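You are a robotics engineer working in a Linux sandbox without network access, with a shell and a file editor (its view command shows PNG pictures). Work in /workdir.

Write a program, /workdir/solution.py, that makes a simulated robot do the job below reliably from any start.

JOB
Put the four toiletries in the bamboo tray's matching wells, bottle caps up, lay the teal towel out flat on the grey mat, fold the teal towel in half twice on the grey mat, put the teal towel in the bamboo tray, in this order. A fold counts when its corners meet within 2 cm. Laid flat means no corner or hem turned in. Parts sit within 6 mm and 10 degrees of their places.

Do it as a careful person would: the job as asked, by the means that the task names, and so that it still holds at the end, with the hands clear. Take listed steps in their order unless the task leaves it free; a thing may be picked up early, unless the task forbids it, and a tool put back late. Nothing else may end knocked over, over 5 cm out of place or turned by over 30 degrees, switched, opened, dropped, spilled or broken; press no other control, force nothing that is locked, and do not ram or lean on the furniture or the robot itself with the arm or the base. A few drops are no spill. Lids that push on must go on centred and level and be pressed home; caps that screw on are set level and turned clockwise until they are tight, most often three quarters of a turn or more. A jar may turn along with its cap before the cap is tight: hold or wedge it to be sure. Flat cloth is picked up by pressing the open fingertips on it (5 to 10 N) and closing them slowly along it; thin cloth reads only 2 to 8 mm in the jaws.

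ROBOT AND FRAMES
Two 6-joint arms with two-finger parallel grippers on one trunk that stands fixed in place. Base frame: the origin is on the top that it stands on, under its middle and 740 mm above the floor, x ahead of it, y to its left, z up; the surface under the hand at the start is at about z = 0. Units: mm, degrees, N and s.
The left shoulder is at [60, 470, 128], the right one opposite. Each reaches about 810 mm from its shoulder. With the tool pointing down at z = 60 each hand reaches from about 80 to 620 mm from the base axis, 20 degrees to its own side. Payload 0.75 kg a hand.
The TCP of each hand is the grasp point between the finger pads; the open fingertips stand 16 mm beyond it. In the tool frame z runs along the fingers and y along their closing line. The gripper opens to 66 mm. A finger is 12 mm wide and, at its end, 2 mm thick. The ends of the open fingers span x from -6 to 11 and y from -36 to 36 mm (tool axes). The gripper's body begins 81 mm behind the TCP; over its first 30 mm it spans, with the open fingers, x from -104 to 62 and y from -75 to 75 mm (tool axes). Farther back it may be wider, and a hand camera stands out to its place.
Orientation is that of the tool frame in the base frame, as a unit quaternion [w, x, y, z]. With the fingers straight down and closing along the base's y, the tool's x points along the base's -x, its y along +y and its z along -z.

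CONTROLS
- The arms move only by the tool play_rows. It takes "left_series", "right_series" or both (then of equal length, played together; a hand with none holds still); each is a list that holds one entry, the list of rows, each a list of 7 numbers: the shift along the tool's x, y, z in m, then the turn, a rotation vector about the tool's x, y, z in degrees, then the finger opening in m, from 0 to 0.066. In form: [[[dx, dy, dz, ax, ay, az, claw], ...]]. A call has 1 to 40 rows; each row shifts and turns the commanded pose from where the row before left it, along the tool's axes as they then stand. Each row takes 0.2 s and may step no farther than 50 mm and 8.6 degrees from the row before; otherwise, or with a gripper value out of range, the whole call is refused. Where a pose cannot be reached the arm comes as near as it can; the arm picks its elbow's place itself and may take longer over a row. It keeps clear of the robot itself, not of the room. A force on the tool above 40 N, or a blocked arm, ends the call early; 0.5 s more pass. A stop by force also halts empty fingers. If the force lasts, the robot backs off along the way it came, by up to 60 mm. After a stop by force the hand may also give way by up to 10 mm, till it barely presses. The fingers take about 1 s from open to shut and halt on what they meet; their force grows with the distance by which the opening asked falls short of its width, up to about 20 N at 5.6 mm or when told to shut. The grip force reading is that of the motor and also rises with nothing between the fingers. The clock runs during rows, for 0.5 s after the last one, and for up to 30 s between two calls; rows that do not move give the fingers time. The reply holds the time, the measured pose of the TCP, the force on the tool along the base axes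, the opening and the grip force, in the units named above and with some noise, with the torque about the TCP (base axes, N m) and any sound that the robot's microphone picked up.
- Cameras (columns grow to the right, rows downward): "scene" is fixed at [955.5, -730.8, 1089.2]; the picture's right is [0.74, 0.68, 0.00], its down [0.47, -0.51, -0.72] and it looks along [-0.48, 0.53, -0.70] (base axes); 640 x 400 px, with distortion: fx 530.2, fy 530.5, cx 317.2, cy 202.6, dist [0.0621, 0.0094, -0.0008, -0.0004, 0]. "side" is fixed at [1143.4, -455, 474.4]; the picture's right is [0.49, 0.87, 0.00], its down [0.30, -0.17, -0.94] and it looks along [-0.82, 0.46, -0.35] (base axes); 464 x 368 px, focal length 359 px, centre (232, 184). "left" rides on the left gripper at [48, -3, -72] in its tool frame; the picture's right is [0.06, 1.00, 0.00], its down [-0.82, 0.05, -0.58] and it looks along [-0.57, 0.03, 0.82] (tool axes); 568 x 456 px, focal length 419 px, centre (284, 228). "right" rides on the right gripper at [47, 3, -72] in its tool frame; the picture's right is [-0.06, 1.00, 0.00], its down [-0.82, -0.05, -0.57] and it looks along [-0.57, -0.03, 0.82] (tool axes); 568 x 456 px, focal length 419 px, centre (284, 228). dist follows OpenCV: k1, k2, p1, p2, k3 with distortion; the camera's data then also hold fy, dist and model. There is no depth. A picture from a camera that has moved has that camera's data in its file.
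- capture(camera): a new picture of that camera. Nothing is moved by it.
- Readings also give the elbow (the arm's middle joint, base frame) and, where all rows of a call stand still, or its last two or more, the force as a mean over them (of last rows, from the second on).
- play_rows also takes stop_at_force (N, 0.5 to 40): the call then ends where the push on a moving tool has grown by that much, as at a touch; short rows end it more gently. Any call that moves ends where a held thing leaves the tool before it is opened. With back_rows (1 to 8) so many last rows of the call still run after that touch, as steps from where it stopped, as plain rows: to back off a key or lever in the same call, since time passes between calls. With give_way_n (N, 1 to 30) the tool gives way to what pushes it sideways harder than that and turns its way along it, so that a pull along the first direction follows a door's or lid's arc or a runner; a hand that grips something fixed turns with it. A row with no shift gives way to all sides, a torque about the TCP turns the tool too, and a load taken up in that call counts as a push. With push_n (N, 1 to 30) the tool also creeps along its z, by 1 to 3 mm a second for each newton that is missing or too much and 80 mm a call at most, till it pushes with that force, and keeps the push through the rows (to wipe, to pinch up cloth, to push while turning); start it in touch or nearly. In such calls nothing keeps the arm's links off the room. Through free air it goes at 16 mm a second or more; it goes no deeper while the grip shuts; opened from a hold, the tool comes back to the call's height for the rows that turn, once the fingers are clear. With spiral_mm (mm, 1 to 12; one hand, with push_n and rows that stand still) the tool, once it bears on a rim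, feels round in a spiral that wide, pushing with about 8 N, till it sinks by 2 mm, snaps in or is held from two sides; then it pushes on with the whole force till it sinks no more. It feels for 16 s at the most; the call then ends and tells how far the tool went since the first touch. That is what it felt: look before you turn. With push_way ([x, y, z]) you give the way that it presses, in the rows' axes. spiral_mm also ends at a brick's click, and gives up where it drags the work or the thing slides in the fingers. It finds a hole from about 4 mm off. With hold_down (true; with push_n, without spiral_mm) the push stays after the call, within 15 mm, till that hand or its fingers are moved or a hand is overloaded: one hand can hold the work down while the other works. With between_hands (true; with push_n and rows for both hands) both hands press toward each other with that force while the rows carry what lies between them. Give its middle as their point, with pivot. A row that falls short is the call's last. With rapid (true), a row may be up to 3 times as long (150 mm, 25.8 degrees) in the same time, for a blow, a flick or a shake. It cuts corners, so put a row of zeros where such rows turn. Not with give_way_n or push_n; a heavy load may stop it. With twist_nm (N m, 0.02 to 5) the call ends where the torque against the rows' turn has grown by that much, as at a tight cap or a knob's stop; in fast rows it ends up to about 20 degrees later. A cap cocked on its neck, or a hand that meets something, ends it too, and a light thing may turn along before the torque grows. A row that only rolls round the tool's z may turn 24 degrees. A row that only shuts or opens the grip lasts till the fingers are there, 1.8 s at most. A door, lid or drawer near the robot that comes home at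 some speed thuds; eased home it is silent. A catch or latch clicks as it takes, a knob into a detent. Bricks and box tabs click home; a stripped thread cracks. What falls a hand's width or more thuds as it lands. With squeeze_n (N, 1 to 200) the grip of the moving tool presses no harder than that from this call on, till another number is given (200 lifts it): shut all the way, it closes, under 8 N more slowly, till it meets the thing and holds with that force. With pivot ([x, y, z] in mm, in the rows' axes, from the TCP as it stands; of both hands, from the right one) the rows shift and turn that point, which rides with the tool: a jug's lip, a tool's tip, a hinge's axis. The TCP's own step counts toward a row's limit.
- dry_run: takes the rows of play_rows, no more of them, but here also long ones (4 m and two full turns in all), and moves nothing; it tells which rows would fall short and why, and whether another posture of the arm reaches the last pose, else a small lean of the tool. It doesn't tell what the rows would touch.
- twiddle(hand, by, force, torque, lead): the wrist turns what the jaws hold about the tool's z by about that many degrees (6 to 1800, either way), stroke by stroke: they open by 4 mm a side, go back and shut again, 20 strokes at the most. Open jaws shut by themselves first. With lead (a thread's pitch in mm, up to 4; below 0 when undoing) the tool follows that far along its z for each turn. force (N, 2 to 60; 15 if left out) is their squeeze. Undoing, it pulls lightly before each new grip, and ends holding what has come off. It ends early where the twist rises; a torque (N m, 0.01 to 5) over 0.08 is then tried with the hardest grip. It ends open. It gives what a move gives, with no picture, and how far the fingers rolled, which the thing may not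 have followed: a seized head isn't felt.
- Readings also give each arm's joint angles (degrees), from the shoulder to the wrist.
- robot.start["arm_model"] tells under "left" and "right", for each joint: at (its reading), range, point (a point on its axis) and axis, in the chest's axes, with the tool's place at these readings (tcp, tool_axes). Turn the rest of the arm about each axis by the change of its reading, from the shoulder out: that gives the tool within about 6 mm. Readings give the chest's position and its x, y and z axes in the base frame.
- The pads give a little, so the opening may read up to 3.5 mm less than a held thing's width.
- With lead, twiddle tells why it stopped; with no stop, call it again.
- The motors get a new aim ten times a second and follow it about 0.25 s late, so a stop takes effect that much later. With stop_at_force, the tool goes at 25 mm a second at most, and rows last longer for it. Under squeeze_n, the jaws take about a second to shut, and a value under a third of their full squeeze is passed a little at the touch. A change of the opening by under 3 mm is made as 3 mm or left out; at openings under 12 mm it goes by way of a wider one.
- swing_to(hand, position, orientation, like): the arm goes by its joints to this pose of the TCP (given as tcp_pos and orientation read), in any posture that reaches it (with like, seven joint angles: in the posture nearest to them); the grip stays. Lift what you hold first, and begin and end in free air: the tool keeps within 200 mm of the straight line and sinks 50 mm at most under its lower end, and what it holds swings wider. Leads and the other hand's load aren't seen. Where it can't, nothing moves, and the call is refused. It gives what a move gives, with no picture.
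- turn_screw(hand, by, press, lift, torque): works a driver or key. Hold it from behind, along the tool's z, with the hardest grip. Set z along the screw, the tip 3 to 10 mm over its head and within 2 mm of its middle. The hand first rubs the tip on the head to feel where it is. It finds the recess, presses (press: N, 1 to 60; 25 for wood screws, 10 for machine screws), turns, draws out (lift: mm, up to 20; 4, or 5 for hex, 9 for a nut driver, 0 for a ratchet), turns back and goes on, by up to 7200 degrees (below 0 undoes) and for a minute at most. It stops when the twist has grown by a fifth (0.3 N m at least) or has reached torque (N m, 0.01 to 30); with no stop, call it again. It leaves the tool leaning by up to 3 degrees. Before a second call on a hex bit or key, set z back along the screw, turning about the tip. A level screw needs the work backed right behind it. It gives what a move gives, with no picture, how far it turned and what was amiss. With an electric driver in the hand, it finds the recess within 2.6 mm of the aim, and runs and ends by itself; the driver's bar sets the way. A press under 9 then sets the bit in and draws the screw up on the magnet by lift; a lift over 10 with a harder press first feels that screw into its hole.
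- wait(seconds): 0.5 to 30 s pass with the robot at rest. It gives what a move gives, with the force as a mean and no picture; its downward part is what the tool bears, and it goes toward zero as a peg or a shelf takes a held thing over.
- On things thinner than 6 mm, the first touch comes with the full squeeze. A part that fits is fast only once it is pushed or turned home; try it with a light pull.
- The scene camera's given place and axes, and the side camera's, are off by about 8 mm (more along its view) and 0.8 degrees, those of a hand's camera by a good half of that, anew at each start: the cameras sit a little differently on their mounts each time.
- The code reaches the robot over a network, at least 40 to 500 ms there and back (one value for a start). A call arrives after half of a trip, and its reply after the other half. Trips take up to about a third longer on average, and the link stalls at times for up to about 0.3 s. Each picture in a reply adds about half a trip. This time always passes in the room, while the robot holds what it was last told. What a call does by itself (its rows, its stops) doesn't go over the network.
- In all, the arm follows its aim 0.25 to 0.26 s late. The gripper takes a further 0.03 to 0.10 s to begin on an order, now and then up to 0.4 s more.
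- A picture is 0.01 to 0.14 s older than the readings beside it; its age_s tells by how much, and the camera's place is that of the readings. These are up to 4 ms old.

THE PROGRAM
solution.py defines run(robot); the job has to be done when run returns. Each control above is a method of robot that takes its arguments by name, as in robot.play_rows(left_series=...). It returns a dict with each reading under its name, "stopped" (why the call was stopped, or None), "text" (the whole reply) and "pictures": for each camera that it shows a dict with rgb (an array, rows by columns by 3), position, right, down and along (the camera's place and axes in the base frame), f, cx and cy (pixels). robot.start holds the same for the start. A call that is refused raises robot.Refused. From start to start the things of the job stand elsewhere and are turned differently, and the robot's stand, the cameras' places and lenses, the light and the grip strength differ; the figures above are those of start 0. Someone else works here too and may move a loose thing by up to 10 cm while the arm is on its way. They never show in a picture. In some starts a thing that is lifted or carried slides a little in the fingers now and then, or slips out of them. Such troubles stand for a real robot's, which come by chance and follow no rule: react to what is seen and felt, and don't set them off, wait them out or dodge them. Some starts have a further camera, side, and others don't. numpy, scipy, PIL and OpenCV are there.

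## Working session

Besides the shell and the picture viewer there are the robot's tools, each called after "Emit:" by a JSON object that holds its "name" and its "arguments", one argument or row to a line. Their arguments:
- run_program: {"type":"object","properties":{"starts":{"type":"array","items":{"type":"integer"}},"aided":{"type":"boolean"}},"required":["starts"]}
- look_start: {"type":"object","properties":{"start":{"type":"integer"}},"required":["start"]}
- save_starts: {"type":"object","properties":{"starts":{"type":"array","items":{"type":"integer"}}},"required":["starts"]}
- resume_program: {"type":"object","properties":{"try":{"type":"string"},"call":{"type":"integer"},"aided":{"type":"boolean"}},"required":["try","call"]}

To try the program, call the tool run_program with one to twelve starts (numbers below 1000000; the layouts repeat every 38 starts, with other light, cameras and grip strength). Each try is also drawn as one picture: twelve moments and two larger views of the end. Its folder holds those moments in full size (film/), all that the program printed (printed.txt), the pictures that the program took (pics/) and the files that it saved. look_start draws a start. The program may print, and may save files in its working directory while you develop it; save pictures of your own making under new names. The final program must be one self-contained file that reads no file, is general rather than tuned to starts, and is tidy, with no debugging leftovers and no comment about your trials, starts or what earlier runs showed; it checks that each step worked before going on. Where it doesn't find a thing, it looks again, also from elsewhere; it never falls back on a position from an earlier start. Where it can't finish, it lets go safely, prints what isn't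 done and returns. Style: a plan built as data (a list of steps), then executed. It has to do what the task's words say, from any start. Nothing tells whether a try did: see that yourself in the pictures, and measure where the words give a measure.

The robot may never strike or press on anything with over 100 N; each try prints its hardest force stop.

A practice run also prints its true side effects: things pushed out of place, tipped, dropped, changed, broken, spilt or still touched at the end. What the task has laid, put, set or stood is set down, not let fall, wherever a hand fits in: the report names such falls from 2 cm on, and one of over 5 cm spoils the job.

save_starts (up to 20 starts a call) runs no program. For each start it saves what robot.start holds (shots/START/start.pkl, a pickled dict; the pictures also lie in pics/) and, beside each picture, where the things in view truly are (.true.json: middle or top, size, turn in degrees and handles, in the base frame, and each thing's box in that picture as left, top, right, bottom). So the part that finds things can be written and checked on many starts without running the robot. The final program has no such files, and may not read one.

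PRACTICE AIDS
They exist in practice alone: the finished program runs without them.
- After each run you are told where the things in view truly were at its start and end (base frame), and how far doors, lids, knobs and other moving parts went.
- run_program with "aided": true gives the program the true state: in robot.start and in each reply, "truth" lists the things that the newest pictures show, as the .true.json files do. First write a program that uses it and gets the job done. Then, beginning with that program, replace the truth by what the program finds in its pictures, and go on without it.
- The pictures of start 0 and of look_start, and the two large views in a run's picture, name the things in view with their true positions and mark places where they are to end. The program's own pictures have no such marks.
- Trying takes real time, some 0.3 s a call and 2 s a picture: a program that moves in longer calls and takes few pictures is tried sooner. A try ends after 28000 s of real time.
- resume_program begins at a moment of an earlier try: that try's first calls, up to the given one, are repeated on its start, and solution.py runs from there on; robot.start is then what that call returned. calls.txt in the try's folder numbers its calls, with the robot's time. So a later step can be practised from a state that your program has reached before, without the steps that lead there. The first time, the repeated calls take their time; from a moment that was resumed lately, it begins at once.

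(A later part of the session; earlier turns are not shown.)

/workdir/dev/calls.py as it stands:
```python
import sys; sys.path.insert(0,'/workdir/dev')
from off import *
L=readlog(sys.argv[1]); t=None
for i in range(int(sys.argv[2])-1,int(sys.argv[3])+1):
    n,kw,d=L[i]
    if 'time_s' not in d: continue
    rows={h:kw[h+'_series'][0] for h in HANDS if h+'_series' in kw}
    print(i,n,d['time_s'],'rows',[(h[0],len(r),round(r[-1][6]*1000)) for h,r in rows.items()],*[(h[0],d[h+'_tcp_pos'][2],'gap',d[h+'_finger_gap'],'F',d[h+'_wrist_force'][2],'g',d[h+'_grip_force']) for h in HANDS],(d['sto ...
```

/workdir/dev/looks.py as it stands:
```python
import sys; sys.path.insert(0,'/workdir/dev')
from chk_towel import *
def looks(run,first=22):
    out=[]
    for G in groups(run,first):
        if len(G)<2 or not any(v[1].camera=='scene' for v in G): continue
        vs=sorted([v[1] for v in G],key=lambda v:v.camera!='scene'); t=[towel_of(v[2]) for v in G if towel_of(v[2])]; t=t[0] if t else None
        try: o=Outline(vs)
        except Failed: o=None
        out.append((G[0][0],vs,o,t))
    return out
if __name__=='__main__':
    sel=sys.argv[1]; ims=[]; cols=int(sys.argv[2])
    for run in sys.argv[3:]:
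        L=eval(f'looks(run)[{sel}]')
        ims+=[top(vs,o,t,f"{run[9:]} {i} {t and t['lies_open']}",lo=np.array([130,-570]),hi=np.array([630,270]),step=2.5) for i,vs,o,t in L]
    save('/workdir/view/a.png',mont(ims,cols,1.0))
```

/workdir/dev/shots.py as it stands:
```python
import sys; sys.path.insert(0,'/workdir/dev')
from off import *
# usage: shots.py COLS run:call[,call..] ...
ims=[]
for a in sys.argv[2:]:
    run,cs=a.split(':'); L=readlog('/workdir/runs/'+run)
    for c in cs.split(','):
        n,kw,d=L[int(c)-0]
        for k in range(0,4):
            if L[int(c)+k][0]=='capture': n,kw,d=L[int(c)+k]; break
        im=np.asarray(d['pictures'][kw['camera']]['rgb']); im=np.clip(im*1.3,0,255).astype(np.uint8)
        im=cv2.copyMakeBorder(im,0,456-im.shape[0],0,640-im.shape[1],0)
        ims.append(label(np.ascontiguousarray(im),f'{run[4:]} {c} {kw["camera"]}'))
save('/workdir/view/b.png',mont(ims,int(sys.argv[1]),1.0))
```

```bash
cd /workdir && for s in 3 9 10 11 13 14 17 24 28; do echo == $s; awk '/KEPT flat/{f=1} f' runs/029_start$s/dbg.txt | grep -E "QUAD|near|FAILED|gaps|held \[|Error" | cut -c1-230; done
```

```text
== 3
[114 225s] QUAD [[228, -235], [515, -239], [517, 184], [231, 185]] sides [420.1 287.1 423.3 285.9] ang [88, 90, 88, 85] stray 8.5 pairs [283, 503, 413, 418, 504, 284]
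[122 246s] gaps 3.8 3.8
[124 249s] near left [248.2 183.6] [248.2 183.6] [[260, 184, 3], [323, 177, 77], [313, -233, 72], [241, -234, 3]]
[125 249s] near right [ 244.8 -234.3] [ 242.  -229.7] [[260, 184, 3], [323, 177, 77], [313, -233, 72], [241, -234, 3]]
[127 253s] held [[259, 184, 3], [276, 179, 29], [270, -224, 23], [241, -234, 3]] [274.2 168.8  21.4] [ 271.4 -203.8   21.2]
[134 262s] QUAD [[245, -232], [382, -234], [387, 186], [251, 189]] sides [421.  137.2 419.9 136.3] ang [93, 94, 92, 84] stray 6.5 pairs [11, 411, 418, 406, 413, 8]
[144 280s] gaps 6.1
[153 297s] held [[262, 35, 3], [251, 30, 14], [257, 26, 38], [267, -37, 27]] [322.3   0.2  29.7] [254.7  37.6   0. ]
[160 305s] QUAD [[243, -169], [391, -165], [392, 32], [249, 37]] sides [206.2 148.5 197.3 143.3] ang [88, 98, 106, 87] stray 8.3 pairs [13, 7, 9, 7, 5, 6]
[166 322s] gaps 13.4
[171 338s] held [[246, 351, 22], [240, 337, 37], [248, 338, 65], [260, 331, 74]]
[178 347s] QUAD [[227, 329], [436, 313], [436, 460], [246, 475]] sides [147.6 209.7 147.6 190.7] ang [89, 84, 91, 93] stray 5.0 pairs [8, 4, 9, 5, 7, 10]
== 9
[153 311s] QUAD [[237, -239], [522, -238], [526, 176], [238, 180]] sides [419.4 285.4 414.  287.2] ang [87, 90, 85, 92] stray 9.6 pairs [285, 504, 408, 419, 501, 285]
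[161 331s] gaps 4.5 4.2
[163 334s] near left [255.4 179.7] [252.4 180.1] [[323, -227, 73], [253, -236, 4], [249, 182, 4], [323, 180, 72]]
[164 334s] near right [ 253.6 -238.3] [ 253.6 -238.3] [[323, -227, 73], [253, -236, 4], [249, 182, 4], [323, 180, 72]]
[166 338s] held [[280, -228, 26], [253, -236, 6], [248, 182, 4], [276, 179, 22]] [279.8 163.   20.6] [ 280.2 -214.1   22.5]
[173 347s] QUAD [[249, -236], [383, -237], [390, 182], [253, 185]] sides [420.7 134.3 419.1 137.2] ang [89, 92, 94, 94] stray 8.1 pairs [8, 412, 410, 418, 416, 3]
[179 361s] gaps 9.9
[188 378s] held [[247, 10, 55], [262, -19, 53], [248, 43, 3], [250, 41, 21]] [318.9   7.6  30.6] [250.7  42.6   0. ]
[195 386s] QUAD [[244, -166], [391, -161], [399, 39], [248, 43]] sides [209.1 147.4 200.  151.1] ang [89, 95, 91, 89] stray 3.6 pairs [8, 4, 3, 7, 7, 1]
[201 400s] gaps 9.6
[206 416s] held [[256, 328, 63], [262, 329, 69], [252, 338, 27], [245, 341, 34]]
[213 425s] QUAD [[247, 328], [452, 326], [446, 472], [252, 467]] sides [139.1 204.7 146.8 194.4] ang [90, 89, 92, 96] stray 4.5 pairs [4, 13, 5, 13, 8, 9]
== 10
[159 304s] QUAD [[253, -242], [535, -237], [531, 178], [246, 176]] sides [418.  282.6 414.9 284.6] ang [91, 85, 87, 93] stray 8.0 pairs [283, 499, 418, 409, 503, 284]
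[167 328s] gaps 4.1 4.1
[169 331s] near left [263.3 176.2] [259.3 176. ] [[250, 175, 3], [327, 181, 72], [326, -232, 72], [256, -242, 3]]
[170 331s] near right [ 269.6 -241.7] [ 269.6 -241.7] [[250, 175, 3], [327, 181, 72], [326, -232, 72], [256, -242, 3]]
[172 334s] held [[250, 175, 3], [281, 180, 24], [286, -231, 23], [256, -242, 3]] [286.7 161.1  21.3] [ 297.1 -216.5   21. ]
[179 342s] QUAD [[267, -241], [397, -236], [401, 180], [261, 179]] sides [420.  130.2 415.3 140.1] ang [90, 92, 88, 98] stray 9.8 pairs [4, 407, 417, 411, 421, 11]
[185 353s] gaps 6.1
[194 369s] held [[249, 37, 3], [248, 40, 13], [246, 25, 44], [267, -32, 26]] [329.7   6.2  32.6] [260.   40.6   0. ]
[201 375s] QUAD [[257, -168], [401, -156], [404, 42], [258, 40]] sides [207.9 144.6 197.4 146. ] ang [88, 100, 88, 94] stray 3.7 pairs [4, 4, 4, 4, 8, 8]
[207 391s] gaps 9.3
[212 407s] held [[247, 340, 11], [239, 341, 32], [248, 327, 52], [260, 328, 67]]
[219 415s] QUAD [[244, 328], [453, 327], [439, 471], [250, 463]] sides [135.1 208.7 144.2 189.4] ang [90, 89, 96, 97] stray 5.3 pairs [13, 14, 11, 7, 8, 4]
== 11
[149 321s] QUAD [[278, -287], [568, -292], [570, 128], [284, 129]] sides [416.5 289.1 420.  286.2] ang [87, 91, 90, 86] stray 9.3 pairs [285, 503, 410, 418, 502, 284]
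[157 346s] gaps 4.1 4.1
[159 350s] near left [300.7 129.8] [298. 130.] [[298, 131, 4], [369, 128, 75], [368, -282, 74], [293, -286, 3]]
[160 350s] near right [ 295.5 -288.2] [ 295.5 -288.2] [[298, 131, 4], [369, 128, 75], [368, -282, 74], [293, -286, 3]]
[162 353s] held [[297, 131, 4], [321, 129, 28], [323, -281, 27], [293, -286, 3]] [323.8 114.5  21.8] [ 324.3 -263.4   21.7]
[169 363s] QUAD [[295, -288], [431, -286], [437, 130], [302, 133]] sides [420.8 135.7 416.  135.8] ang [90, 94, 91, 92] stray 7.6 pairs [2, 411, 417, 410, 416, 6]
[175 377s] gaps 7.4
[184 394s] held [[303, 39, 3], [300, 38, 15], [306, 11, 54], [315, -30, 26]] [374.4   1.4  28.1] [307.1  37.8   0. ]
[191 402s] QUAD [[292, -168], [440, -166], [444, 35], [304, 37]] sides [205.6 148.6 200.8 140.3] ang [88, 94, 99, 99] stray 5.0 pairs [4, 1, 7, 4, 9, 8]
[201 425s] gaps 12.2
[205 440s] held [[293, 290, 34], [291, 285, 42], [291, 289, 56], [309, 275, 69]]
[212 450s] QUAD [[286, 275], [495, 266], [486, 413], [292, 415]] sides [140.1 209.5 146.8 194. ] ang [98, 87, 92, 94] stray 6.2 pairs [4, 5, 8, 3, 11, 13]
== 13
== 14
[108 228s] QUAD [[229, -238], [515, -241], [514, 180], [231, 176]] sides [413.8 285.7 420.6 282.6] ang [88, 90, 93, 92] stray 7.8 pairs [285, 502, 409, 418, 502, 284]
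[116 247s] gaps 4.2 3.8
[118 250s] near left [248.3 178.3] [244. 176.] [[253, -241, 3], [318, -231, 77], [317, 177, 71], [245, 175, 7]]
[119 250s] near right [ 246.  -239.7] [ 246.  -239.7] [[253, -241, 3], [318, -231, 77], [317, 177, 71], [245, 175, 7]]
[121 253s] held [[253, -241, 3], [273, -229, 30], [275, 178, 24], [245, 175, 7]] [272.7 162.4  22.2] [ 273.7 -214.2   21.8]
[128 262s] QUAD [[248, -241], [380, -238], [384, 180], [247, 181]] sides [421.4 132.  418.  136.1] ang [89, 97, 91, 93] stray 7.8 pairs [9, 419, 416, 411, 408, 3]
[138 279s] gaps 6.1
[147 296s] held [[251, -36, 37], [237, 24, 43], [234, 33, 14], [234, 31, 7]] [303.8  -0.8  28. ] [235.3  32.7   0. ]
[154 303s] QUAD [[235, -174], [385, -163], [380, 32], [233, 33]] sides [207.5 149.9 195.6 146.9] ang [90, 95, 95, 96] stray 5.5 pairs [11, 9, 7, 2, 4, 2]
[160 320s] gaps 11.5
[165 336s] held [[283, 330, 81], [243, 333, 47], [247, 332, 41], [244, 340, 11]]
[172 346s] QUAD [[235, 325], [442, 322], [437, 465], [242, 464]] sides [139.8 207.2 142.9 195. ] ang [94, 87, 94, 95] stray 6.5 pairs [13, 4, 6, 9, 7, 3]
== 17
== 24
[111 206s] QUAD [[289, -292], [574, -288], [569, 125], [288, 124]] sides [416.2 284.9 413.  280.4] ang [93, 90, 93, 93] stray 6.7 pairs [281, 502, 418, 413, 503, 284]
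[123 227s] gaps 3.7 4.1
[125 230s] near left [305.2 125.2] [292.  114.7] [[293, 118, 6], [374, 121, 89], [381, -288, 76], [317, -299, 5]]
[126 230s] near right [ 305.9 -292.8] [ 305.9 -292.8] [[293, 118, 6], [374, 121, 89], [381, -288, 76], [317, -299, 5]]
[128 233s] held [[293, 118, 6], [320, 117, 30], [337, -288, 29], [317, -299, 5]] [321.  100.3  23.6] [ 333.8 -266.8   21.8]
[135 240s] QUAD [[308, -290], [448, -293], [437, 125], [294, 122]] sides [411.9 140.1 418.4 143.4] ang [87, 85, 87, 91] stray 7.7 pairs [2, 406, 418, 408, 420, 17]
[141 257s] gaps 7.8
[150 272s] held [[292, 41, 4], [290, 42, 13], [299, -13, 52], [326, -28, 25]] [366.1   5.5  29.6] [294.8  38.9   0. ]
[157 278s] QUAD [[302, -165], [450, -149], [440, 47], [295, 45]] sides [210.6 148.4 196.6 145. ] ang [91, 96, 101, 98] stray 5.9 pairs [3, 7, 11, 6, 13, 10]
[171 302s] gaps 8.8
[175 316s] held [[305, 302, 9], [307, 288, 9], [292, 286, 55], [313, 286, 77]]
[182 324s] QUAD [[294, 274], [491, 276], [491, 420], [295, 418]] sides [143.9 196.7 143.9 195.9] ang [92, 88, 92, 89] stray 11.2 pairs [35, 30, 24, 27, 31, 8]
== 28
[92 166s] QUAD [[228, -181], [512, -186], [511, 232], [230, 230]] sides [411.6 283.4 418.3 280.9] ang [91, 95, 91, 87] stray 8.8 pairs [285, 500, 410, 417, 504, 284]
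[100 182s] gaps 3.9 4.2
[102 185s] near left [247.  233.5] [246.  233.6] [[249, 232, 4], [318, 231, 79], [316, -182, 74], [241, -186, 3]]
[103 185s] near right [ 245.3 -184.5] [ 245.3 -184.5] [[249, 232, 4], [318, 231, 79], [316, -182, 74], [241, -186, 3]]
[105 188s] held [[248, 232, 4], [273, 231, 30], [275, -181, 27], [241, -186, 3]] [273.1 217.2  21.8] [ 273.2 -159.6   21.9]
[112 197s] QUAD [[243, -185], [377, -183], [380, 232], [248, 235]] sides [419.8 134.3 415.5 132.7] ang [92, 95, 94, 92] stray 7.8 pairs [2, 411, 418, 411, 418, 8]
[118 207s] gaps 6.4
[127 223s] held [[258, 36, 3], [256, 35, 17], [262, 14, 54], [270, -37, 29]] [327.   -3.5  30.1] [260.2  35.3   0. ]
[134 234s] QUAD [[244, -172], [390, -172], [396, 29], [258, 36]] sides [208.4 145.5 200.3 138. ] ang [90, 93, 101, 97] stray 5.2 pairs [3, 3, 7, 6, 7, 8]
[140 246s] gaps 11.5
[145 262s] held [[241, 388, 24], [238, 383, 37], [247, 383, 61], [269, 373, 72]]
[152 271s] QUAD [[236, 376], [435, 368], [431, 512], [237, 515]] sides [138.9 199.4 143.8 194.9] ang [96, 89, 89, 95] stray 8.3 pairs [5, 4, 6, 6, 10, 10]
```

```bash
cd /workdir && cat runs/029_start17/dbg.txt | cut -c1-260 | head -50; python3 dev/looks.py ':' 5 runs/029_start17 >/dev/null
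```

```text
[21 25s] KEPT cal.pkl call 21
[21 25s] mat [434.9 -82.2  -0.4]
[26 32s] look open 0.36 top 66.0 own [[409, -480, 3], [339, -554, 7], [323, -324, 3], [531, -405, 3]] seen [(335, -542, 65), (528, -408, 88), (290, -308, 98), (476, -494, 116)]
[26 32s] MOVE draw
[26 32s] pinch right [ 494. -408.    0.] [ 0.  0. -1.] 0
[29 41s] pressed [-0.4  0.6  3. ]
[29 41s] shut right 42.4 17.5
[30 42s] STOP stopped in row 3 (right hand): the held thing left the tool; the commanded pose is now the measured one
[33 45s] shut right 20.5 8.3
[36 49s] gaps 4.2
[40 58s] hanging [[186, 57, 138], [212, 173, 50], [211, 70, 308], [246, 116, 493]]
[48 71s] look open 0.5 top 35.0 own [[247, -181, 3], [226, -5, 3], [471, -175, 3], [419, -449, 3]] seen [(227, -6, 86), (416, -452, 91), (470, -176, 92), (187, -115, 106)]
[48 71s] edge [ 187.1 -114.6] [ 416.  -451.9] [106, 91] [1, 0] -1 0.96
[48 71s] MOVE spread -1 [26, 38]
[48 71s] pinch left [ 212. -125.    1.] [ 0.1 -0.2 -1. ] 0 right [ 402. -417.    0.] [ 0.  0. -1.] 180
[51 80s] pressed [0.2 0.6 2.3] [0.6 0.3 3.3]
[54 83s] shut left 43.9 10.8
[57 96s] shut right 48.9 13.1
[60 100s] gaps 3.4 4.4
[65 112s] hanging [[568, 1, 30], [505, 139, 212], [568, -83, 119], [540, -285, 287]]
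[73 124s] look open 0.62 top 39.0 own [[563, -6, 4], [362, 180, 39], [497, -105, 3], [273, -271, 3]] seen [(275, -270, 41), (565, -8, 88), (378, 183, 113), (489, -115, 141)]
[73 124s] edge [565.5  -7.9] [ 274.5 -270. ] [88, 41] [1, 0] 1 0.75
[73 124s] MOVE diagonal
[73 124s] pinch left [369. 145.   0.] [ 0.  0. -1.] 180 right [ 304. -246.    0.] [ 0.  0. -1.] 180
[76 133s] pressed [0.1 0.  2.8] [ 1.8 -1.3  3.2]
[77 134s] shut left 49.9 13.3
[79 143s] shut right 49.4 17.5
[82 148s] gaps 4.7 6.0
[86 155s] hanging [[225, -44, 113], [137, 95, 276], [216, -166, 155], [168, -366, 318]]
[94 167s] look open 0.24 top 260.0 own [[195, 157, 32], [216, 158, 231], [301, 113, 10], [417, -76, 13]] seen [(100, 398, 45), (409, -70, 52), (300, 170, 70)]
[94 167s] MOVE draw
[94 167s] pinch right [328. 151.   0.] [ 0.1  0.6 -0.8] 30
[97 176s] pressed [-0.5  1.3  6.5]
[97 176s] shut right 43.2 17.1
[100 180s] gaps 0.0
[100 180s] FAILED the right hand has no hold on the towel
[107 189s] look open 0.23 top 270.0 own [[135, 359, 65], [129, 444, 249], [197, 368, 3], [208, 180, 21]] seen [(194, 204, 47), (242, 403, 71), (233, 427, 80), (136, 397, 90)]
[107 189s] FAILED the towel is out of reach
[112 192s] look open 0.23 top 270.0 own [[135, 359, 66], [128, 444, 248], [197, 368, 3], [208, 180, 21]] seen [(194, 205, 47), (244, 404, 62), (236, 427, 75), (134, 398, 91)]
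[112 192s] FAILED the towel is out of reach
[117 196s] look open 0.23 top 269.0 own [[135, 358, 65], [127, 444, 247], [197, 369, 3], [208, 180, 21]] seen [(195, 204, 48), (242, 407, 62), (235, 434, 68), (130, 401, 86)]
[117 196s] FAILED the towel is out of reach
[122 199s] look open 0.23 top 270.0 own [[134, 359, 65], [128, 443, 249], [196, 369, 3], [208, 180, 21]] seen [(194, 205, 49), (232, 428, 67), (241, 404, 70), (135, 397, 93)]
[122 199s] FAILED the towel is out of reach
[127 202s] look open 0.23 top 269.0 own [[135, 358, 65], [127, 443, 247], [196, 369, 3], [208, 180, 21]] seen [(196, 204, 45), (234, 431, 74), (240, 402, 87), (132, 400, 90)]
[127 202s] FAILED the towel is out of reach
[132 206s] look open 0.23 top 270.0 own [[134, 359, 65], [128, 444, 249], [196, 369, 3], [208, 180, 21]] seen [(195, 205, 47), (232, 430, 76), (241, 403, 79), (136, 396, 94)]
[132 206s] FAILED the towel is out of reach
[137 209s] look open 0.23 top 269.0 own [[135, 358, 65], [127, 443, 247], [196, 369, 3], [208, 181, 21]] seen [(243, 414, 42), (193, 206, 53), (231, 432, 75), (131, 401, 87)]
[137 209s] FAILED the towel is out of reach
```

View /workdir/runs/029_start17/film.png

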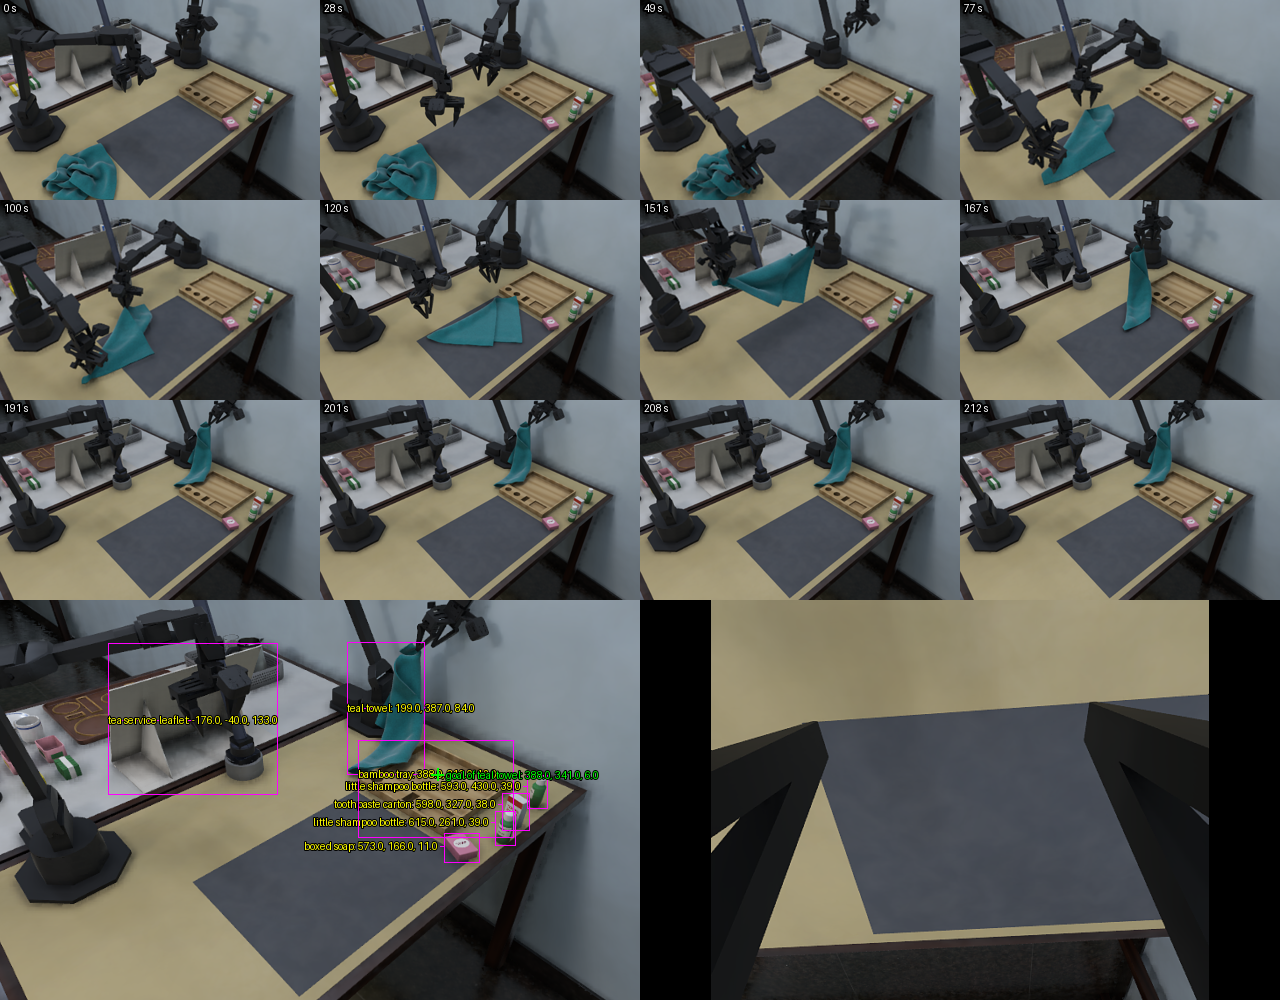

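```bash
cd /workdir && python3 dev/calls.py runs/029_start17 83 95 | cut -c1-220; python3 dev/shots.py 2 029_start17:86,90,92,93; for s in 2 6 15 13; do echo == $s; grep -B7 "FAILED" runs/029_start$s/dbg.txt | grep -v "look\|edge" | cut -c1-200; done
```

```text
82 play_rows 148.0 rows [('l', 3, 0), ('r', 3, 0)] ('l', 33.9, 'gap', 4.7, 'F', -7.0, 'g', 9.2) ('r', 34.2, 'gap', 6.0, 'F', -8.3, 'g', 26.1) 
83 play_rows 151.3 rows [('l', 13, 0), ('r', 13, 0)] ('l', 314.6, 'gap', 4.7, 'F', -12.0, 'g', 9.8) ('r', 315.9, 'gap', 5.7, 'F', -6.9, 'g', 25.5) 
84 play_rows 153.7 rows [('l', 9, 0), ('r', 9, 0)] ('l', 313.8, 'gap', 4.4, 'F', 7.8, 'g', 8.6) ('r', 316.7, 'gap', 5.7, 'F', 4.7, 'g', 26.0) 
85 wait 154.9 rows [] ('l', 313.9, 'gap', 4.4, 'F', 7.2, 'g', 9.4) ('r', 316.5, 'gap', 5.7, 'F', 4.9, 'g', 25.2) 
87 play_rows 159.8 rows [('l', 21, 0), ('r', 21, 0)] ('l', 28.3, 'gap', 4.7, 'F', 1.4, 'g', 9.3) ('r', 26.0, 'gap', 5.7, 'F', -0.6, 'g', 25.0) 
88 play_rows 161.2 rows [('l', 2, 40), ('r', 2, 40)] ('l', 27.7, 'gap', 39.5, 'F', 1.5, 'g', 0.0) ('r', 26.3, 'gap', 39.5, 'F', 0.9, 'g', 0.0) 
89 play_rows 163.4 rows [('l', 8, 40), ('r', 8, 40)] ('l', 125.9, 'gap', 39.5, 'F', 2.2, 'g', 0.1) ('r', 120.6, 'gap', 39.5, 'F', -7.2, 'g', 0.0) 
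91 play_rows 167.3 rows [('l', 16, 66), ('r', 16, 66)] ('l', 263.4, 'gap', 65.8, 'F', 3.0, 'g', 0.0) ('r', 267.8, 'gap', 64.2, 'F', -4.5, 'g', 0.1) 
95 play_rows 173.7 rows [('l', 19, 66), ('r', 19, 44)] ('l', 234.5, 'gap', 65.8, 'F', 0.0, 'g', 0.1) ('r', 40.3, 'gap', 43.2, 'F', 2.6, 'g', 0.0) 
== 2
[21 27s] mat [379.5 -28.3  -0.1]
[26 34s] MOVE draw
[26 34s] pinch right [ 355. -238.    0.] [ 0.5  0.2 -0.9] 0
[29 46s] pressed [2.1 0.6 5. ]
[29 46s] shut right 42.4 15.5
[32 52s] STOP stopped in row 3 (right hand): the held thing left the tool; the commanded pose is now the measured one
[32 52s] FAILED stopped in row 3 (right hand): the held thing left the tool; the commanded pose is now the measured one
--
[57 102s] pinch left [256. -27.   0.] [ 0.  0. -1.] 180 right [ 395. -418.    0.] [ 0.  0. -1.] 180
[60 112s] pressed [1.1 0.6 3. ] [-0.2  0.7  1.9]
[60 112s] shut left 50.0 13.7
[62 120s] shut right 48.3 17.9
[63 123s] STOP stopped in row 5 (right hand): the held thing left the tool; the commanded pose is now the measured one
[63 123s] shut right 12.2 4.7
[65 126s] STOP stopped in row 3 (left hand): the held thing left the tool; the commanded pose is now the measured one
[65 126s] FAILED stopped in row 3 (left hand): the held thing left the tool; the commanded pose is now the measured one
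== 6
[21 26s] mat [430.  -78.9   0.2]
[26 33s] MOVE draw
[26 33s] pinch right [ 359. -465.    0.] [ 0.  0. -1.] 0
[29 42s] pressed [5.6 0.3 8.8]
[30 43s] shut right 42.4 20.4
[33 48s] gaps 13.0
[33 48s] FAILED the fingers hold more than one layer
--
[58 91s] MOVE diagonal
[58 91s] pinch left [255. -36.   0.] [ 0.  0. -1.] 180 right [ 398. -418.    0.] [ 0.  0. -1.] 180
[61 101s] pressed [ 0.3 -0.1  2.6] [-0.2  0.1  3.7]
[61 101s] shut left 49.4 16.0
[64 106s] shut right 48.9 14.1
[67 116s] STOP stopped in row 3 (right hand): the held thing left the tool; the commanded pose is now the measured one
[67 116s] FAILED stopped in row 3 (right hand): the held thing left the tool; the commanded pose is now the measured one
--
[117 208s] MOVE spread -1 [26, 101]
[117 208s] pinch left [301.  94.   1.] [ 0.  0. -1.] 0 right [ 347. -282.    1.] [ 0.  0. -1.] 180
[120 217s] pressed [1.2 0.1 1.3] [0.5 0.3 1.5]
[120 217s] shut left 43.7 14.8
[122 220s] shut right 42.6 17.3
[125 229s] STOP stopped in row 3 (right hand): the held thing left the tool; the commanded pose is now the measured one
[125 229s] FAILED stopped in row 3 (right hand): the held thing left the tool; the commanded pose is now the measured one
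--
[154 295s] MOVE spread 1 [131, 27]
[154 295s] pinch left [539. -29.   1.] [ 0.  -0.7 -0.8] 180 right [ 511. -202.    1.] [ 0.  0. -1.] 0
[157 305s] pressed [ 1.5 -0.3  5.6] [ 1.  -0.6  4.9]
[157 305s] shut left 43.4 14.7
[159 313s] shut right 43.9 16.4
[162 319s] gaps 3.9 6.0
[162 319s] FAILED the arms would meet
== 15
[109 220s] pinch left [259. 139.   0.] [ 0.  0. -1.] 180 right [ 499. -184.    0.] [ 0.  0. -1.] 180
[112 229s] pressed [-0.5  0.7  3. ] [-0.1 -0.5  0.1]
[112 229s] shut left 48.2 16.7
[113 232s] STOP stopped in row 3 (left hand): the held thing left the tool; the commanded pose is now the measured one
[116 235s] shut left 27.2 7.8
[121 245s] shut right 49.1 6.5
[124 250s] STOP stopped in row 3 (left hand): the held thing left the tool; the commanded pose is now the measured one
[124 250s] FAILED stopped in row 3 (left hand): the held thing left the tool; the commanded pose is now the measured one
[131 259s] MOVE spread 1 [26, 131]
[131 259s] pinch left [493. 155.   1.] [ 0.  0. -1.] 180 right [509. -91.   1.] [ 0.   0.1 -1. ] 0
[131 259s] FAILED the arms would meet
[136 261s] MOVE spread 1 [27, 131]
[136 261s] pinch left [493. 154.   1.] [ 0.  0. -1.] 180 right [509. -90.   1.] [ 0.   0.1 -1. ] 0
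[136 261s] FAILED the arms would meet
== 13
[26 34s] MOVE draw
[26 34s] pinch right [ 390. -502.    0.] [ 0.  0. -1.] 0
[29 43s] pressed [1.8 0.3 5. ]
[30 44s] shut right 42.8 13.4
[31 47s] STOP stopped in row 4 (right hand): the held thing left the tool; the commanded pose is now the measured one
[31 47s] shut right 9.9 2.9
[33 49s] gaps 8.8
[33 49s] FAILED the fingers hold more than one layer
--
[132 260s] shut left 44.5 12.7
[133 262s] STOP stopped in row 4 (left hand): the held thing left the tool; the commanded pose is now the measured one
[133 262s] shut left 11.6 3.4
[137 267s] shut right 44.9 3.9
[140 276s] gaps 4.2 3.6
[145 288s] hanging [[163, 175, 306], [178, 162, 48], [173, -15, 203], [118, -54, 188]]
[146 292s] STOP stopped in row 13 (right hand): the held thing left the tool; the commanded pose is now the measured one
[146 292s] FAILED stopped in row 13 (right hand): the held thing left the tool; the commanded pose is now the measured one
[148 295s] FAILED the arms would meet
```

View /workdir/view/b.png

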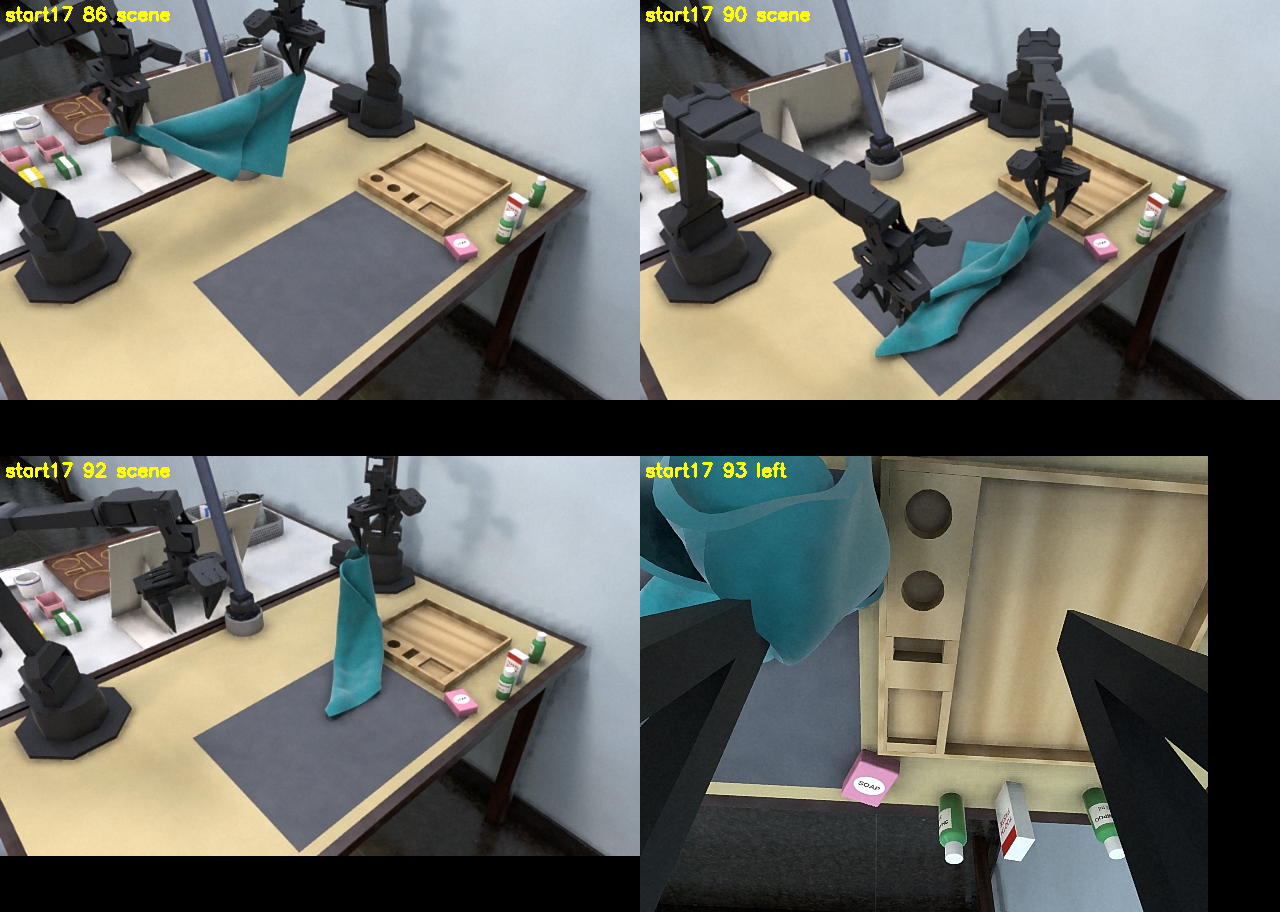

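```bash
cd /workdir && python3 dev/calls.py runs/029_start2 29 33 | cut -c1-220;  python3 dev/calls.py runs/029_start2 60 66 | cut -c1-220; echo; python3 dev/calls.py runs/029_start6 61 68 | cut -c1-220;  python3 dev/calls.py runs/029_start6 120 126 | cut -c1-220; echo; python3 dev/calls.py runs/029_start15 112 125 | cut -c1-220; echo;  python3 dev/calls.py runs/029_start13 136 148 | cut -c1-220; python3 dev/looks.py ':' 5 runs/029_start2 runs/029_start6 > /dev/null
```

```text
28 play_rows 44.6 rows [('r', 3, 44)] ('l', 236.5, 'gap', 65.9, 'F', 4.6, 'g', 0.1) ('r', 28.1, 'gap', 44.9, 'F', 3.9, 'g', 0.0) 
29 play_rows 46.1 rows [('r', 4, 44)] ('l', 236.2, 'gap', 65.9, 'F', 3.2, 'g', 0.1) ('r', 20.3, 'gap', 42.4, 'F', 15.5, 'g', 2.2) 
30 play_rows 48.9 rows [('r', 4, 12)] ('l', 236.0, 'gap', 65.9, 'F', 2.6, 'g', 0.0) ('r', 20.5, 'gap', 11.8, 'F', 13.9, 'g', 0.0) 
31 play_rows 50.4 rows [('r', 1, 0)] ('l', 235.9, 'gap', 65.9, 'F', 2.5, 'g', 0.0) ('r', 20.7, 'gap', 0.0, 'F', 14.5, 'g', 25.5) 
32 play_rows 52.2 rows [('r', 3, 0)] ('l', 236.0, 'gap', 65.9, 'F', 2.0, 'g', 0.0) ('r', 34.8, 'gap', 0.0, 'F', 0.8, 'g', 26.1) stopped in row 3 (right hand): the held 
33 play_rows 54.1 rows [('r', 2, 66)] ('l', 235.9, 'gap', 65.9, 'F', 1.7, 'g', 0.1) ('r', 34.5, 'gap', 65.9, 'F', 0.5, 'g', 0.1) 
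59 play_rows 110.0 rows [('l', 4, 50), ('r', 4, 50)] ('l', 29.9, 'gap', 50.0, 'F', 4.2, 'g', 0.0) ('r', 29.3, 'gap', 51.8, 'F', 5.5, 'g', 0.1) 
60 play_rows 112.0 rows [('l', 4, 50), ('r', 4, 50)] ('l', 21.7, 'gap', 50.0, 'F', 13.7, 'g', 0.0) ('r', 18.9, 'gap', 48.3, 'F', 18.7, 'g', 1.9) 
61 play_rows 114.4 rows [('l', 5, 12)] ('l', 21.7, 'gap', 12.0, 'F', 14.7, 'g', 0.1) ('r', 18.9, 'gap', 48.3, 'F', 19.3, 'g', 1.9) 
62 play_rows 120.1 rows [('l', 1, 0)] ('l', 21.9, 'gap', 4.3, 'F', 15.1, 'g', 9.7) ('r', 18.8, 'gap', 48.3, 'F', 17.9, 'g', 1.6) 
63 play_rows 123.1 rows [('r', 5, 12)] ('l', 22.9, 'gap', 2.9, 'F', 3.5, 'g', 5.0) ('r', 19.4, 'gap', 12.2, 'F', 4.7, 'g', 0.1) stopped in row 5 (right hand): the held 
64 play_rows 124.4 rows [('r', 1, 0)] ('l', 23.2, 'gap', 2.4, 'F', 2.5, 'g', 3.5) ('r', 19.6, 'gap', 4.8, 'F', 1.9, 'g', 21.8) 
65 play_rows 126.0 rows [('l', 3, 0), ('r', 3, 0)] ('l', 55.1, 'gap', 0.0, 'F', 2.3, 'g', 26.1) ('r', 37.5, 'gap', 4.8, 'F', 1.2, 'g', 21.9) stopped in row 3 (left hand): the held t
66 play_rows 128.0 rows [('l', 2, 66), ('r', 2, 66)] ('l', 54.9, 'gap', 65.9, 'F', -1.0, 'g', 0.1) ('r', 37.5, 'gap', 65.7, 'F', 1.1, 'g', 0.0) 

60 play_rows 99.0 rows [('l', 3, 50), ('r', 3, 50)] ('l', 32.4, 'gap', 51.0, 'F', 3.6, 'g', 0.1) ('r', 28.8, 'gap', 48.9, 'F', 4.2, 'g', 0.1) 
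61 play_rows 100.9 rows [('l', 4, 50), ('r', 4, 50)] ('l', 21.6, 'gap', 49.4, 'F', 16.0, 'g', 0.0) ('r', 19.7, 'gap', 49.4, 'F', 23.2, 'g', 1.1) 
62 play_rows 103.5 rows [('l', 5, 12)] ('l', 21.5, 'gap', 11.7, 'F', 14.2, 'g', 4.3) ('r', 19.7, 'gap', 49.1, 'F', 24.2, 'g', 0.9) 
63 play_rows 104.9 rows [('l', 1, 0)] ('l', 21.5, 'gap', 4.4, 'F', 15.6, 'g', 31.5) ('r', 19.7, 'gap', 49.1, 'F', 22.0, 'g', 0.7) 
64 play_rows 106.0 rows [('r', 2, 50)] ('l', 21.5, 'gap', 4.4, 'F', 15.8, 'g', 32.0) ('r', 19.9, 'gap', 48.9, 'F', 14.1, 'g', 0.5) 
65 play_rows 108.6 rows [('r', 5, 12)] ('l', 21.6, 'gap', 4.4, 'F', 16.2, 'g', 31.8) ('r', 20.0, 'gap', 12.7, 'F', 13.1, 'g', 0.1) 
66 play_rows 114.2 rows [('r', 1, 0)] ('l', 21.6, 'gap', 4.4, 'F', 16.1, 'g', 32.3) ('r', 19.9, 'gap', 3.9, 'F', 12.3, 'g', 8.2) 
67 play_rows 115.8 rows [('l', 3, 0), ('r', 3, 0)] ('l', 38.5, 'gap', 4.2, 'F', 0.6, 'g', 31.5) ('r', 35.3, 'gap', 0.0, 'F', 0.8, 'g', 24.9) stopped in row 3 (right hand): the held 
68 play_rows 117.6 rows [('l', 2, 66), ('r', 2, 66)] ('l', 37.4, 'gap', 66.0, 'F', 0.3, 'g', 0.1) ('r', 35.2, 'gap', 66.0, 'F', 1.4, 'g', 0.0) 
119 play_rows 215.3 rows [('l', 3, 44), ('r', 3, 44)] ('l', 30.9, 'gap', 43.9, 'F', 4.4, 'g', 0.1) ('r', 28.6, 'gap', 42.9, 'F', 4.1, 'g', 0.0) 
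120 play_rows 216.7 rows [('l', 4, 44), ('r', 4, 44)] ('l', 20.4, 'gap', 43.7, 'F', 14.8, 'g', 0.1) ('r', 18.6, 'gap', 42.6, 'F', 17.2, 'g', 0.0) 
121 play_rows 218.9 rows [('l', 4, 12)] ('l', 20.7, 'gap', 11.4, 'F', 12.9, 'g', 6.9) ('r', 18.6, 'gap', 42.6, 'F', 17.5, 'g', 0.1) 
122 play_rows 219.9 rows [('l', 1, 0)] ('l', 20.5, 'gap', 6.8, 'F', 12.2, 'g', 23.0) ('r', 18.6, 'gap', 42.6, 'F', 17.3, 'g', 0.0) 
123 play_rows 221.7 rows [('r', 4, 12)] ('l', 20.6, 'gap', 6.8, 'F', 11.8, 'g', 23.2) ('r', 18.8, 'gap', 12.5, 'F', 14.5, 'g', 1.4) 
124 play_rows 227.2 rows [('r', 1, 0)] ('l', 20.5, 'gap', 6.8, 'F', 13.5, 'g', 23.5) ('r', 18.9, 'gap', 4.2, 'F', 14.1, 'g', 4.0) 
125 play_rows 228.9 rows [('l', 3, 0), ('r', 3, 0)] ('l', 39.1, 'gap', 4.4, 'F', 1.0, 'g', 32.6) ('r', 36.7, 'gap', 0.0, 'F', 1.3, 'g', 25.0) stopped in row 3 (right hand): the held 
126 play_rows 231.6 rows [('l', 2, 66), ('r', 2, 66)] ('l', 39.0, 'gap', 66.0, 'F', 1.1, 'g', 0.0) ('r', 36.5, 'gap', 66.0, 'F', 0.3, 'g', 0.1) 

111 play_rows 227.4 rows [('l', 4, 50), ('r', 4, 50)] ('l', 28.9, 'gap', 50.6, 'F', 3.6, 'g', 0.2) ('r', 27.1, 'gap', 51.7, 'F', 4.2, 'g', 0.2) 
112 play_rows 229.4 rows [('l', 4, 50), ('r', 4, 50)] ('l', 20.3, 'gap', 48.2, 'F', 16.7, 'g', 2.2) ('r', 15.5, 'gap', 48.4, 'F', 10.9, 'g', 0.0) 
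113 play_rows 231.9 rows [('l', 5, 12)] ('l', 20.4, 'gap', 27.0, 'F', 3.9, 'g', 0.1) ('r', 15.5, 'gap', 48.4, 'F', 3.2, 'g', 0.1) stopped in row 3 (left hand): the held t
114 play_rows 233.0 rows [('l', 2, 27)] ('l', 20.6, 'gap', 27.2, 'F', 3.8, 'g', 0.1) ('r', 15.5, 'gap', 48.4, 'F', 2.6, 'g', 0.0) 
115 play_rows 234.0 rows [('l', 2, 27)] ('l', 20.7, 'gap', 27.2, 'F', 5.4, 'g', 0.1) ('r', 15.5, 'gap', 48.4, 'F', 3.4, 'g', 0.2) 
116 play_rows 235.1 rows [('l', 2, 27)] ('l', 20.6, 'gap', 27.2, 'F', 7.8, 'g', 0.1) ('r', 15.5, 'gap', 48.4, 'F', 2.8, 'g', 0.1) 
117 play_rows 236.3 rows [('l', 2, 12)] ('l', 20.6, 'gap', 12.4, 'F', 7.2, 'g', 2.5) ('r', 15.5, 'gap', 48.6, 'F', 1.6, 'g', 0.0) 
118 play_rows 241.9 rows [('l', 1, 0)] ('l', 20.9, 'gap', 0.0, 'F', 8.6, 'g', 4.2) ('r', 15.5, 'gap', 48.8, 'F', 0.3, 'g', 0.1) 
119 play_rows 243.0 rows [('r', 2, 50)] ('l', 20.9, 'gap', 0.0, 'F', 8.9, 'g', 3.9) ('r', 15.6, 'gap', 49.0, 'F', -1.5, 'g', 0.9) 
120 play_rows 244.0 rows [('r', 2, 50)] ('l', 20.9, 'gap', 0.0, 'F', 8.0, 'g', 3.6) ('r', 15.7, 'gap', 49.0, 'F', 0.1, 'g', 0.4) 
121 play_rows 245.1 rows [('r', 2, 50)] ('l', 20.9, 'gap', 0.0, 'F', 8.6, 'g', 4.4) ('r', 15.6, 'gap', 49.1, 'F', 6.5, 'g', 0.5) 
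122 play_rows 247.7 rows [('r', 5, 12)] ('l', 20.9, 'gap', 0.0, 'F', 8.5, 'g', 4.6) ('r', 15.5, 'gap', 11.0, 'F', 4.1, 'g', 6.9) 
123 play_rows 248.8 rows [('r', 1, 0)] ('l', 20.9, 'gap', 0.0, 'F', 8.6, 'g', 4.6) ('r', 15.5, 'gap', 7.9, 'F', 6.7, 'g', 23.3) 
124 play_rows 250.4 rows [('l', 3, 0), ('r', 3, 0)] ('l', 42.7, 'gap', 0.0, 'F', 2.4, 'g', 0.0) ('r', 49.5, 'gap', 7.9, 'F', 1.4, 'g', 23.5) stopped in row 3 (left hand): the held t
125 play_rows 252.3 rows [('l', 2, 66), ('r', 2, 66)] ('l', 42.6, 'gap', 65.9, 'F', 0.7, 'g', 0.1) ('r', 49.3, 'gap', 65.9, 'F', 0.3, 'g', 0.0) 

135 play_rows 265.1 rows [('r', 2, 44)] ('l', 18.5, 'gap', 4.4, 'F', 1.7, 'g', 30.3) ('r', 29.6, 'gap', 44.9, 'F', -2.0, 'g', 0.1) 
136 play_rows 266.1 rows [('r', 2, 44)] ('l', 18.6, 'gap', 4.4, 'F', 2.5, 'g', 29.8) ('r', 29.6, 'gap', 44.9, 'F', 1.5, 'g', 0.1) 
137 play_rows 267.2 rows [('r', 2, 44)] ('l', 18.7, 'gap', 4.4, 'F', 2.9, 'g', 29.6) ('r', 28.2, 'gap', 44.9, 'F', 3.9, 'g', 0.1) 
138 play_rows 269.4 rows [('r', 4, 12)] ('l', 19.0, 'gap', 4.4, 'F', 1.4, 'g', 29.7) ('r', 26.4, 'gap', 12.1, 'F', 2.7, 'g', 0.0) 
139 play_rows 275.1 rows [('r', 1, 0)] ('l', 19.3, 'gap', 4.4, 'F', 1.3, 'g', 30.5) ('r', 26.6, 'gap', 4.1, 'F', 0.8, 'g', 5.8) 
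140 play_rows 276.4 rows [('l', 3, 0), ('r', 3, 0)] ('l', 45.3, 'gap', 4.2, 'F', -7.2, 'g', 29.8) ('r', 61.1, 'gap', 3.6, 'F', -5.5, 'g', 4.5) 
141 play_rows 279.7 rows [('l', 13, 0), ('r', 13, 0)] ('l', 326.2, 'gap', 4.2, 'F', -14.6, 'g', 30.7) ('r', 327.9, 'gap', 3.2, 'F', -3.6, 'g', 3.7) 
142 play_rows 283.8 rows [('l', 17, 0), ('r', 17, 0)] ('l', 323.2, 'gap', 4.1, 'F', -6.0, 'g', 30.1) ('r', 327.9, 'gap', 3.2, 'F', 1.4, 'g', 2.0) 
143 play_rows 286.7 rows [('l', 11, 0), ('r', 11, 0)] ('l', 317.3, 'gap', 4.1, 'F', 7.8, 'g', 30.1) ('r', 319.0, 'gap', 3.2, 'F', 6.5, 'g', 3.1) 
144 wait 287.8 rows [] ('l', 317.2, 'gap', 4.1, 'F', 6.2, 'g', 29.7) ('r', 319.0, 'gap', 3.2, 'F', 6.0, 'g', 3.7) 
146 play_rows 291.8 rows [('l', 22, 0), ('r', 22, 0)] ('l', 122.2, 'gap', 4.1, 'F', -2.8, 'g', 29.7) ('r', 132.4, 'gap', 0.0, 'F', 1.1, 'g', 23.8) stopped in row 13 (right hand): the held
147 play_rows 293.7 rows [('r', 2, 66)] ('l', 122.3, 'gap', 4.1, 'F', -1.1, 'g', 29.9) ('r', 132.3, 'gap', 66.0, 'F', -2.0, 'g', 0.1) 
148 play_rows 295.4 rows [('r', 5, 66)] ('l', 122.3, 'gap', 4.1, 'F', -0.5, 'g', 29.7) ('r', 192.8, 'gap', 66.0, 'F', -5.5, 'g', 0.1) 
```

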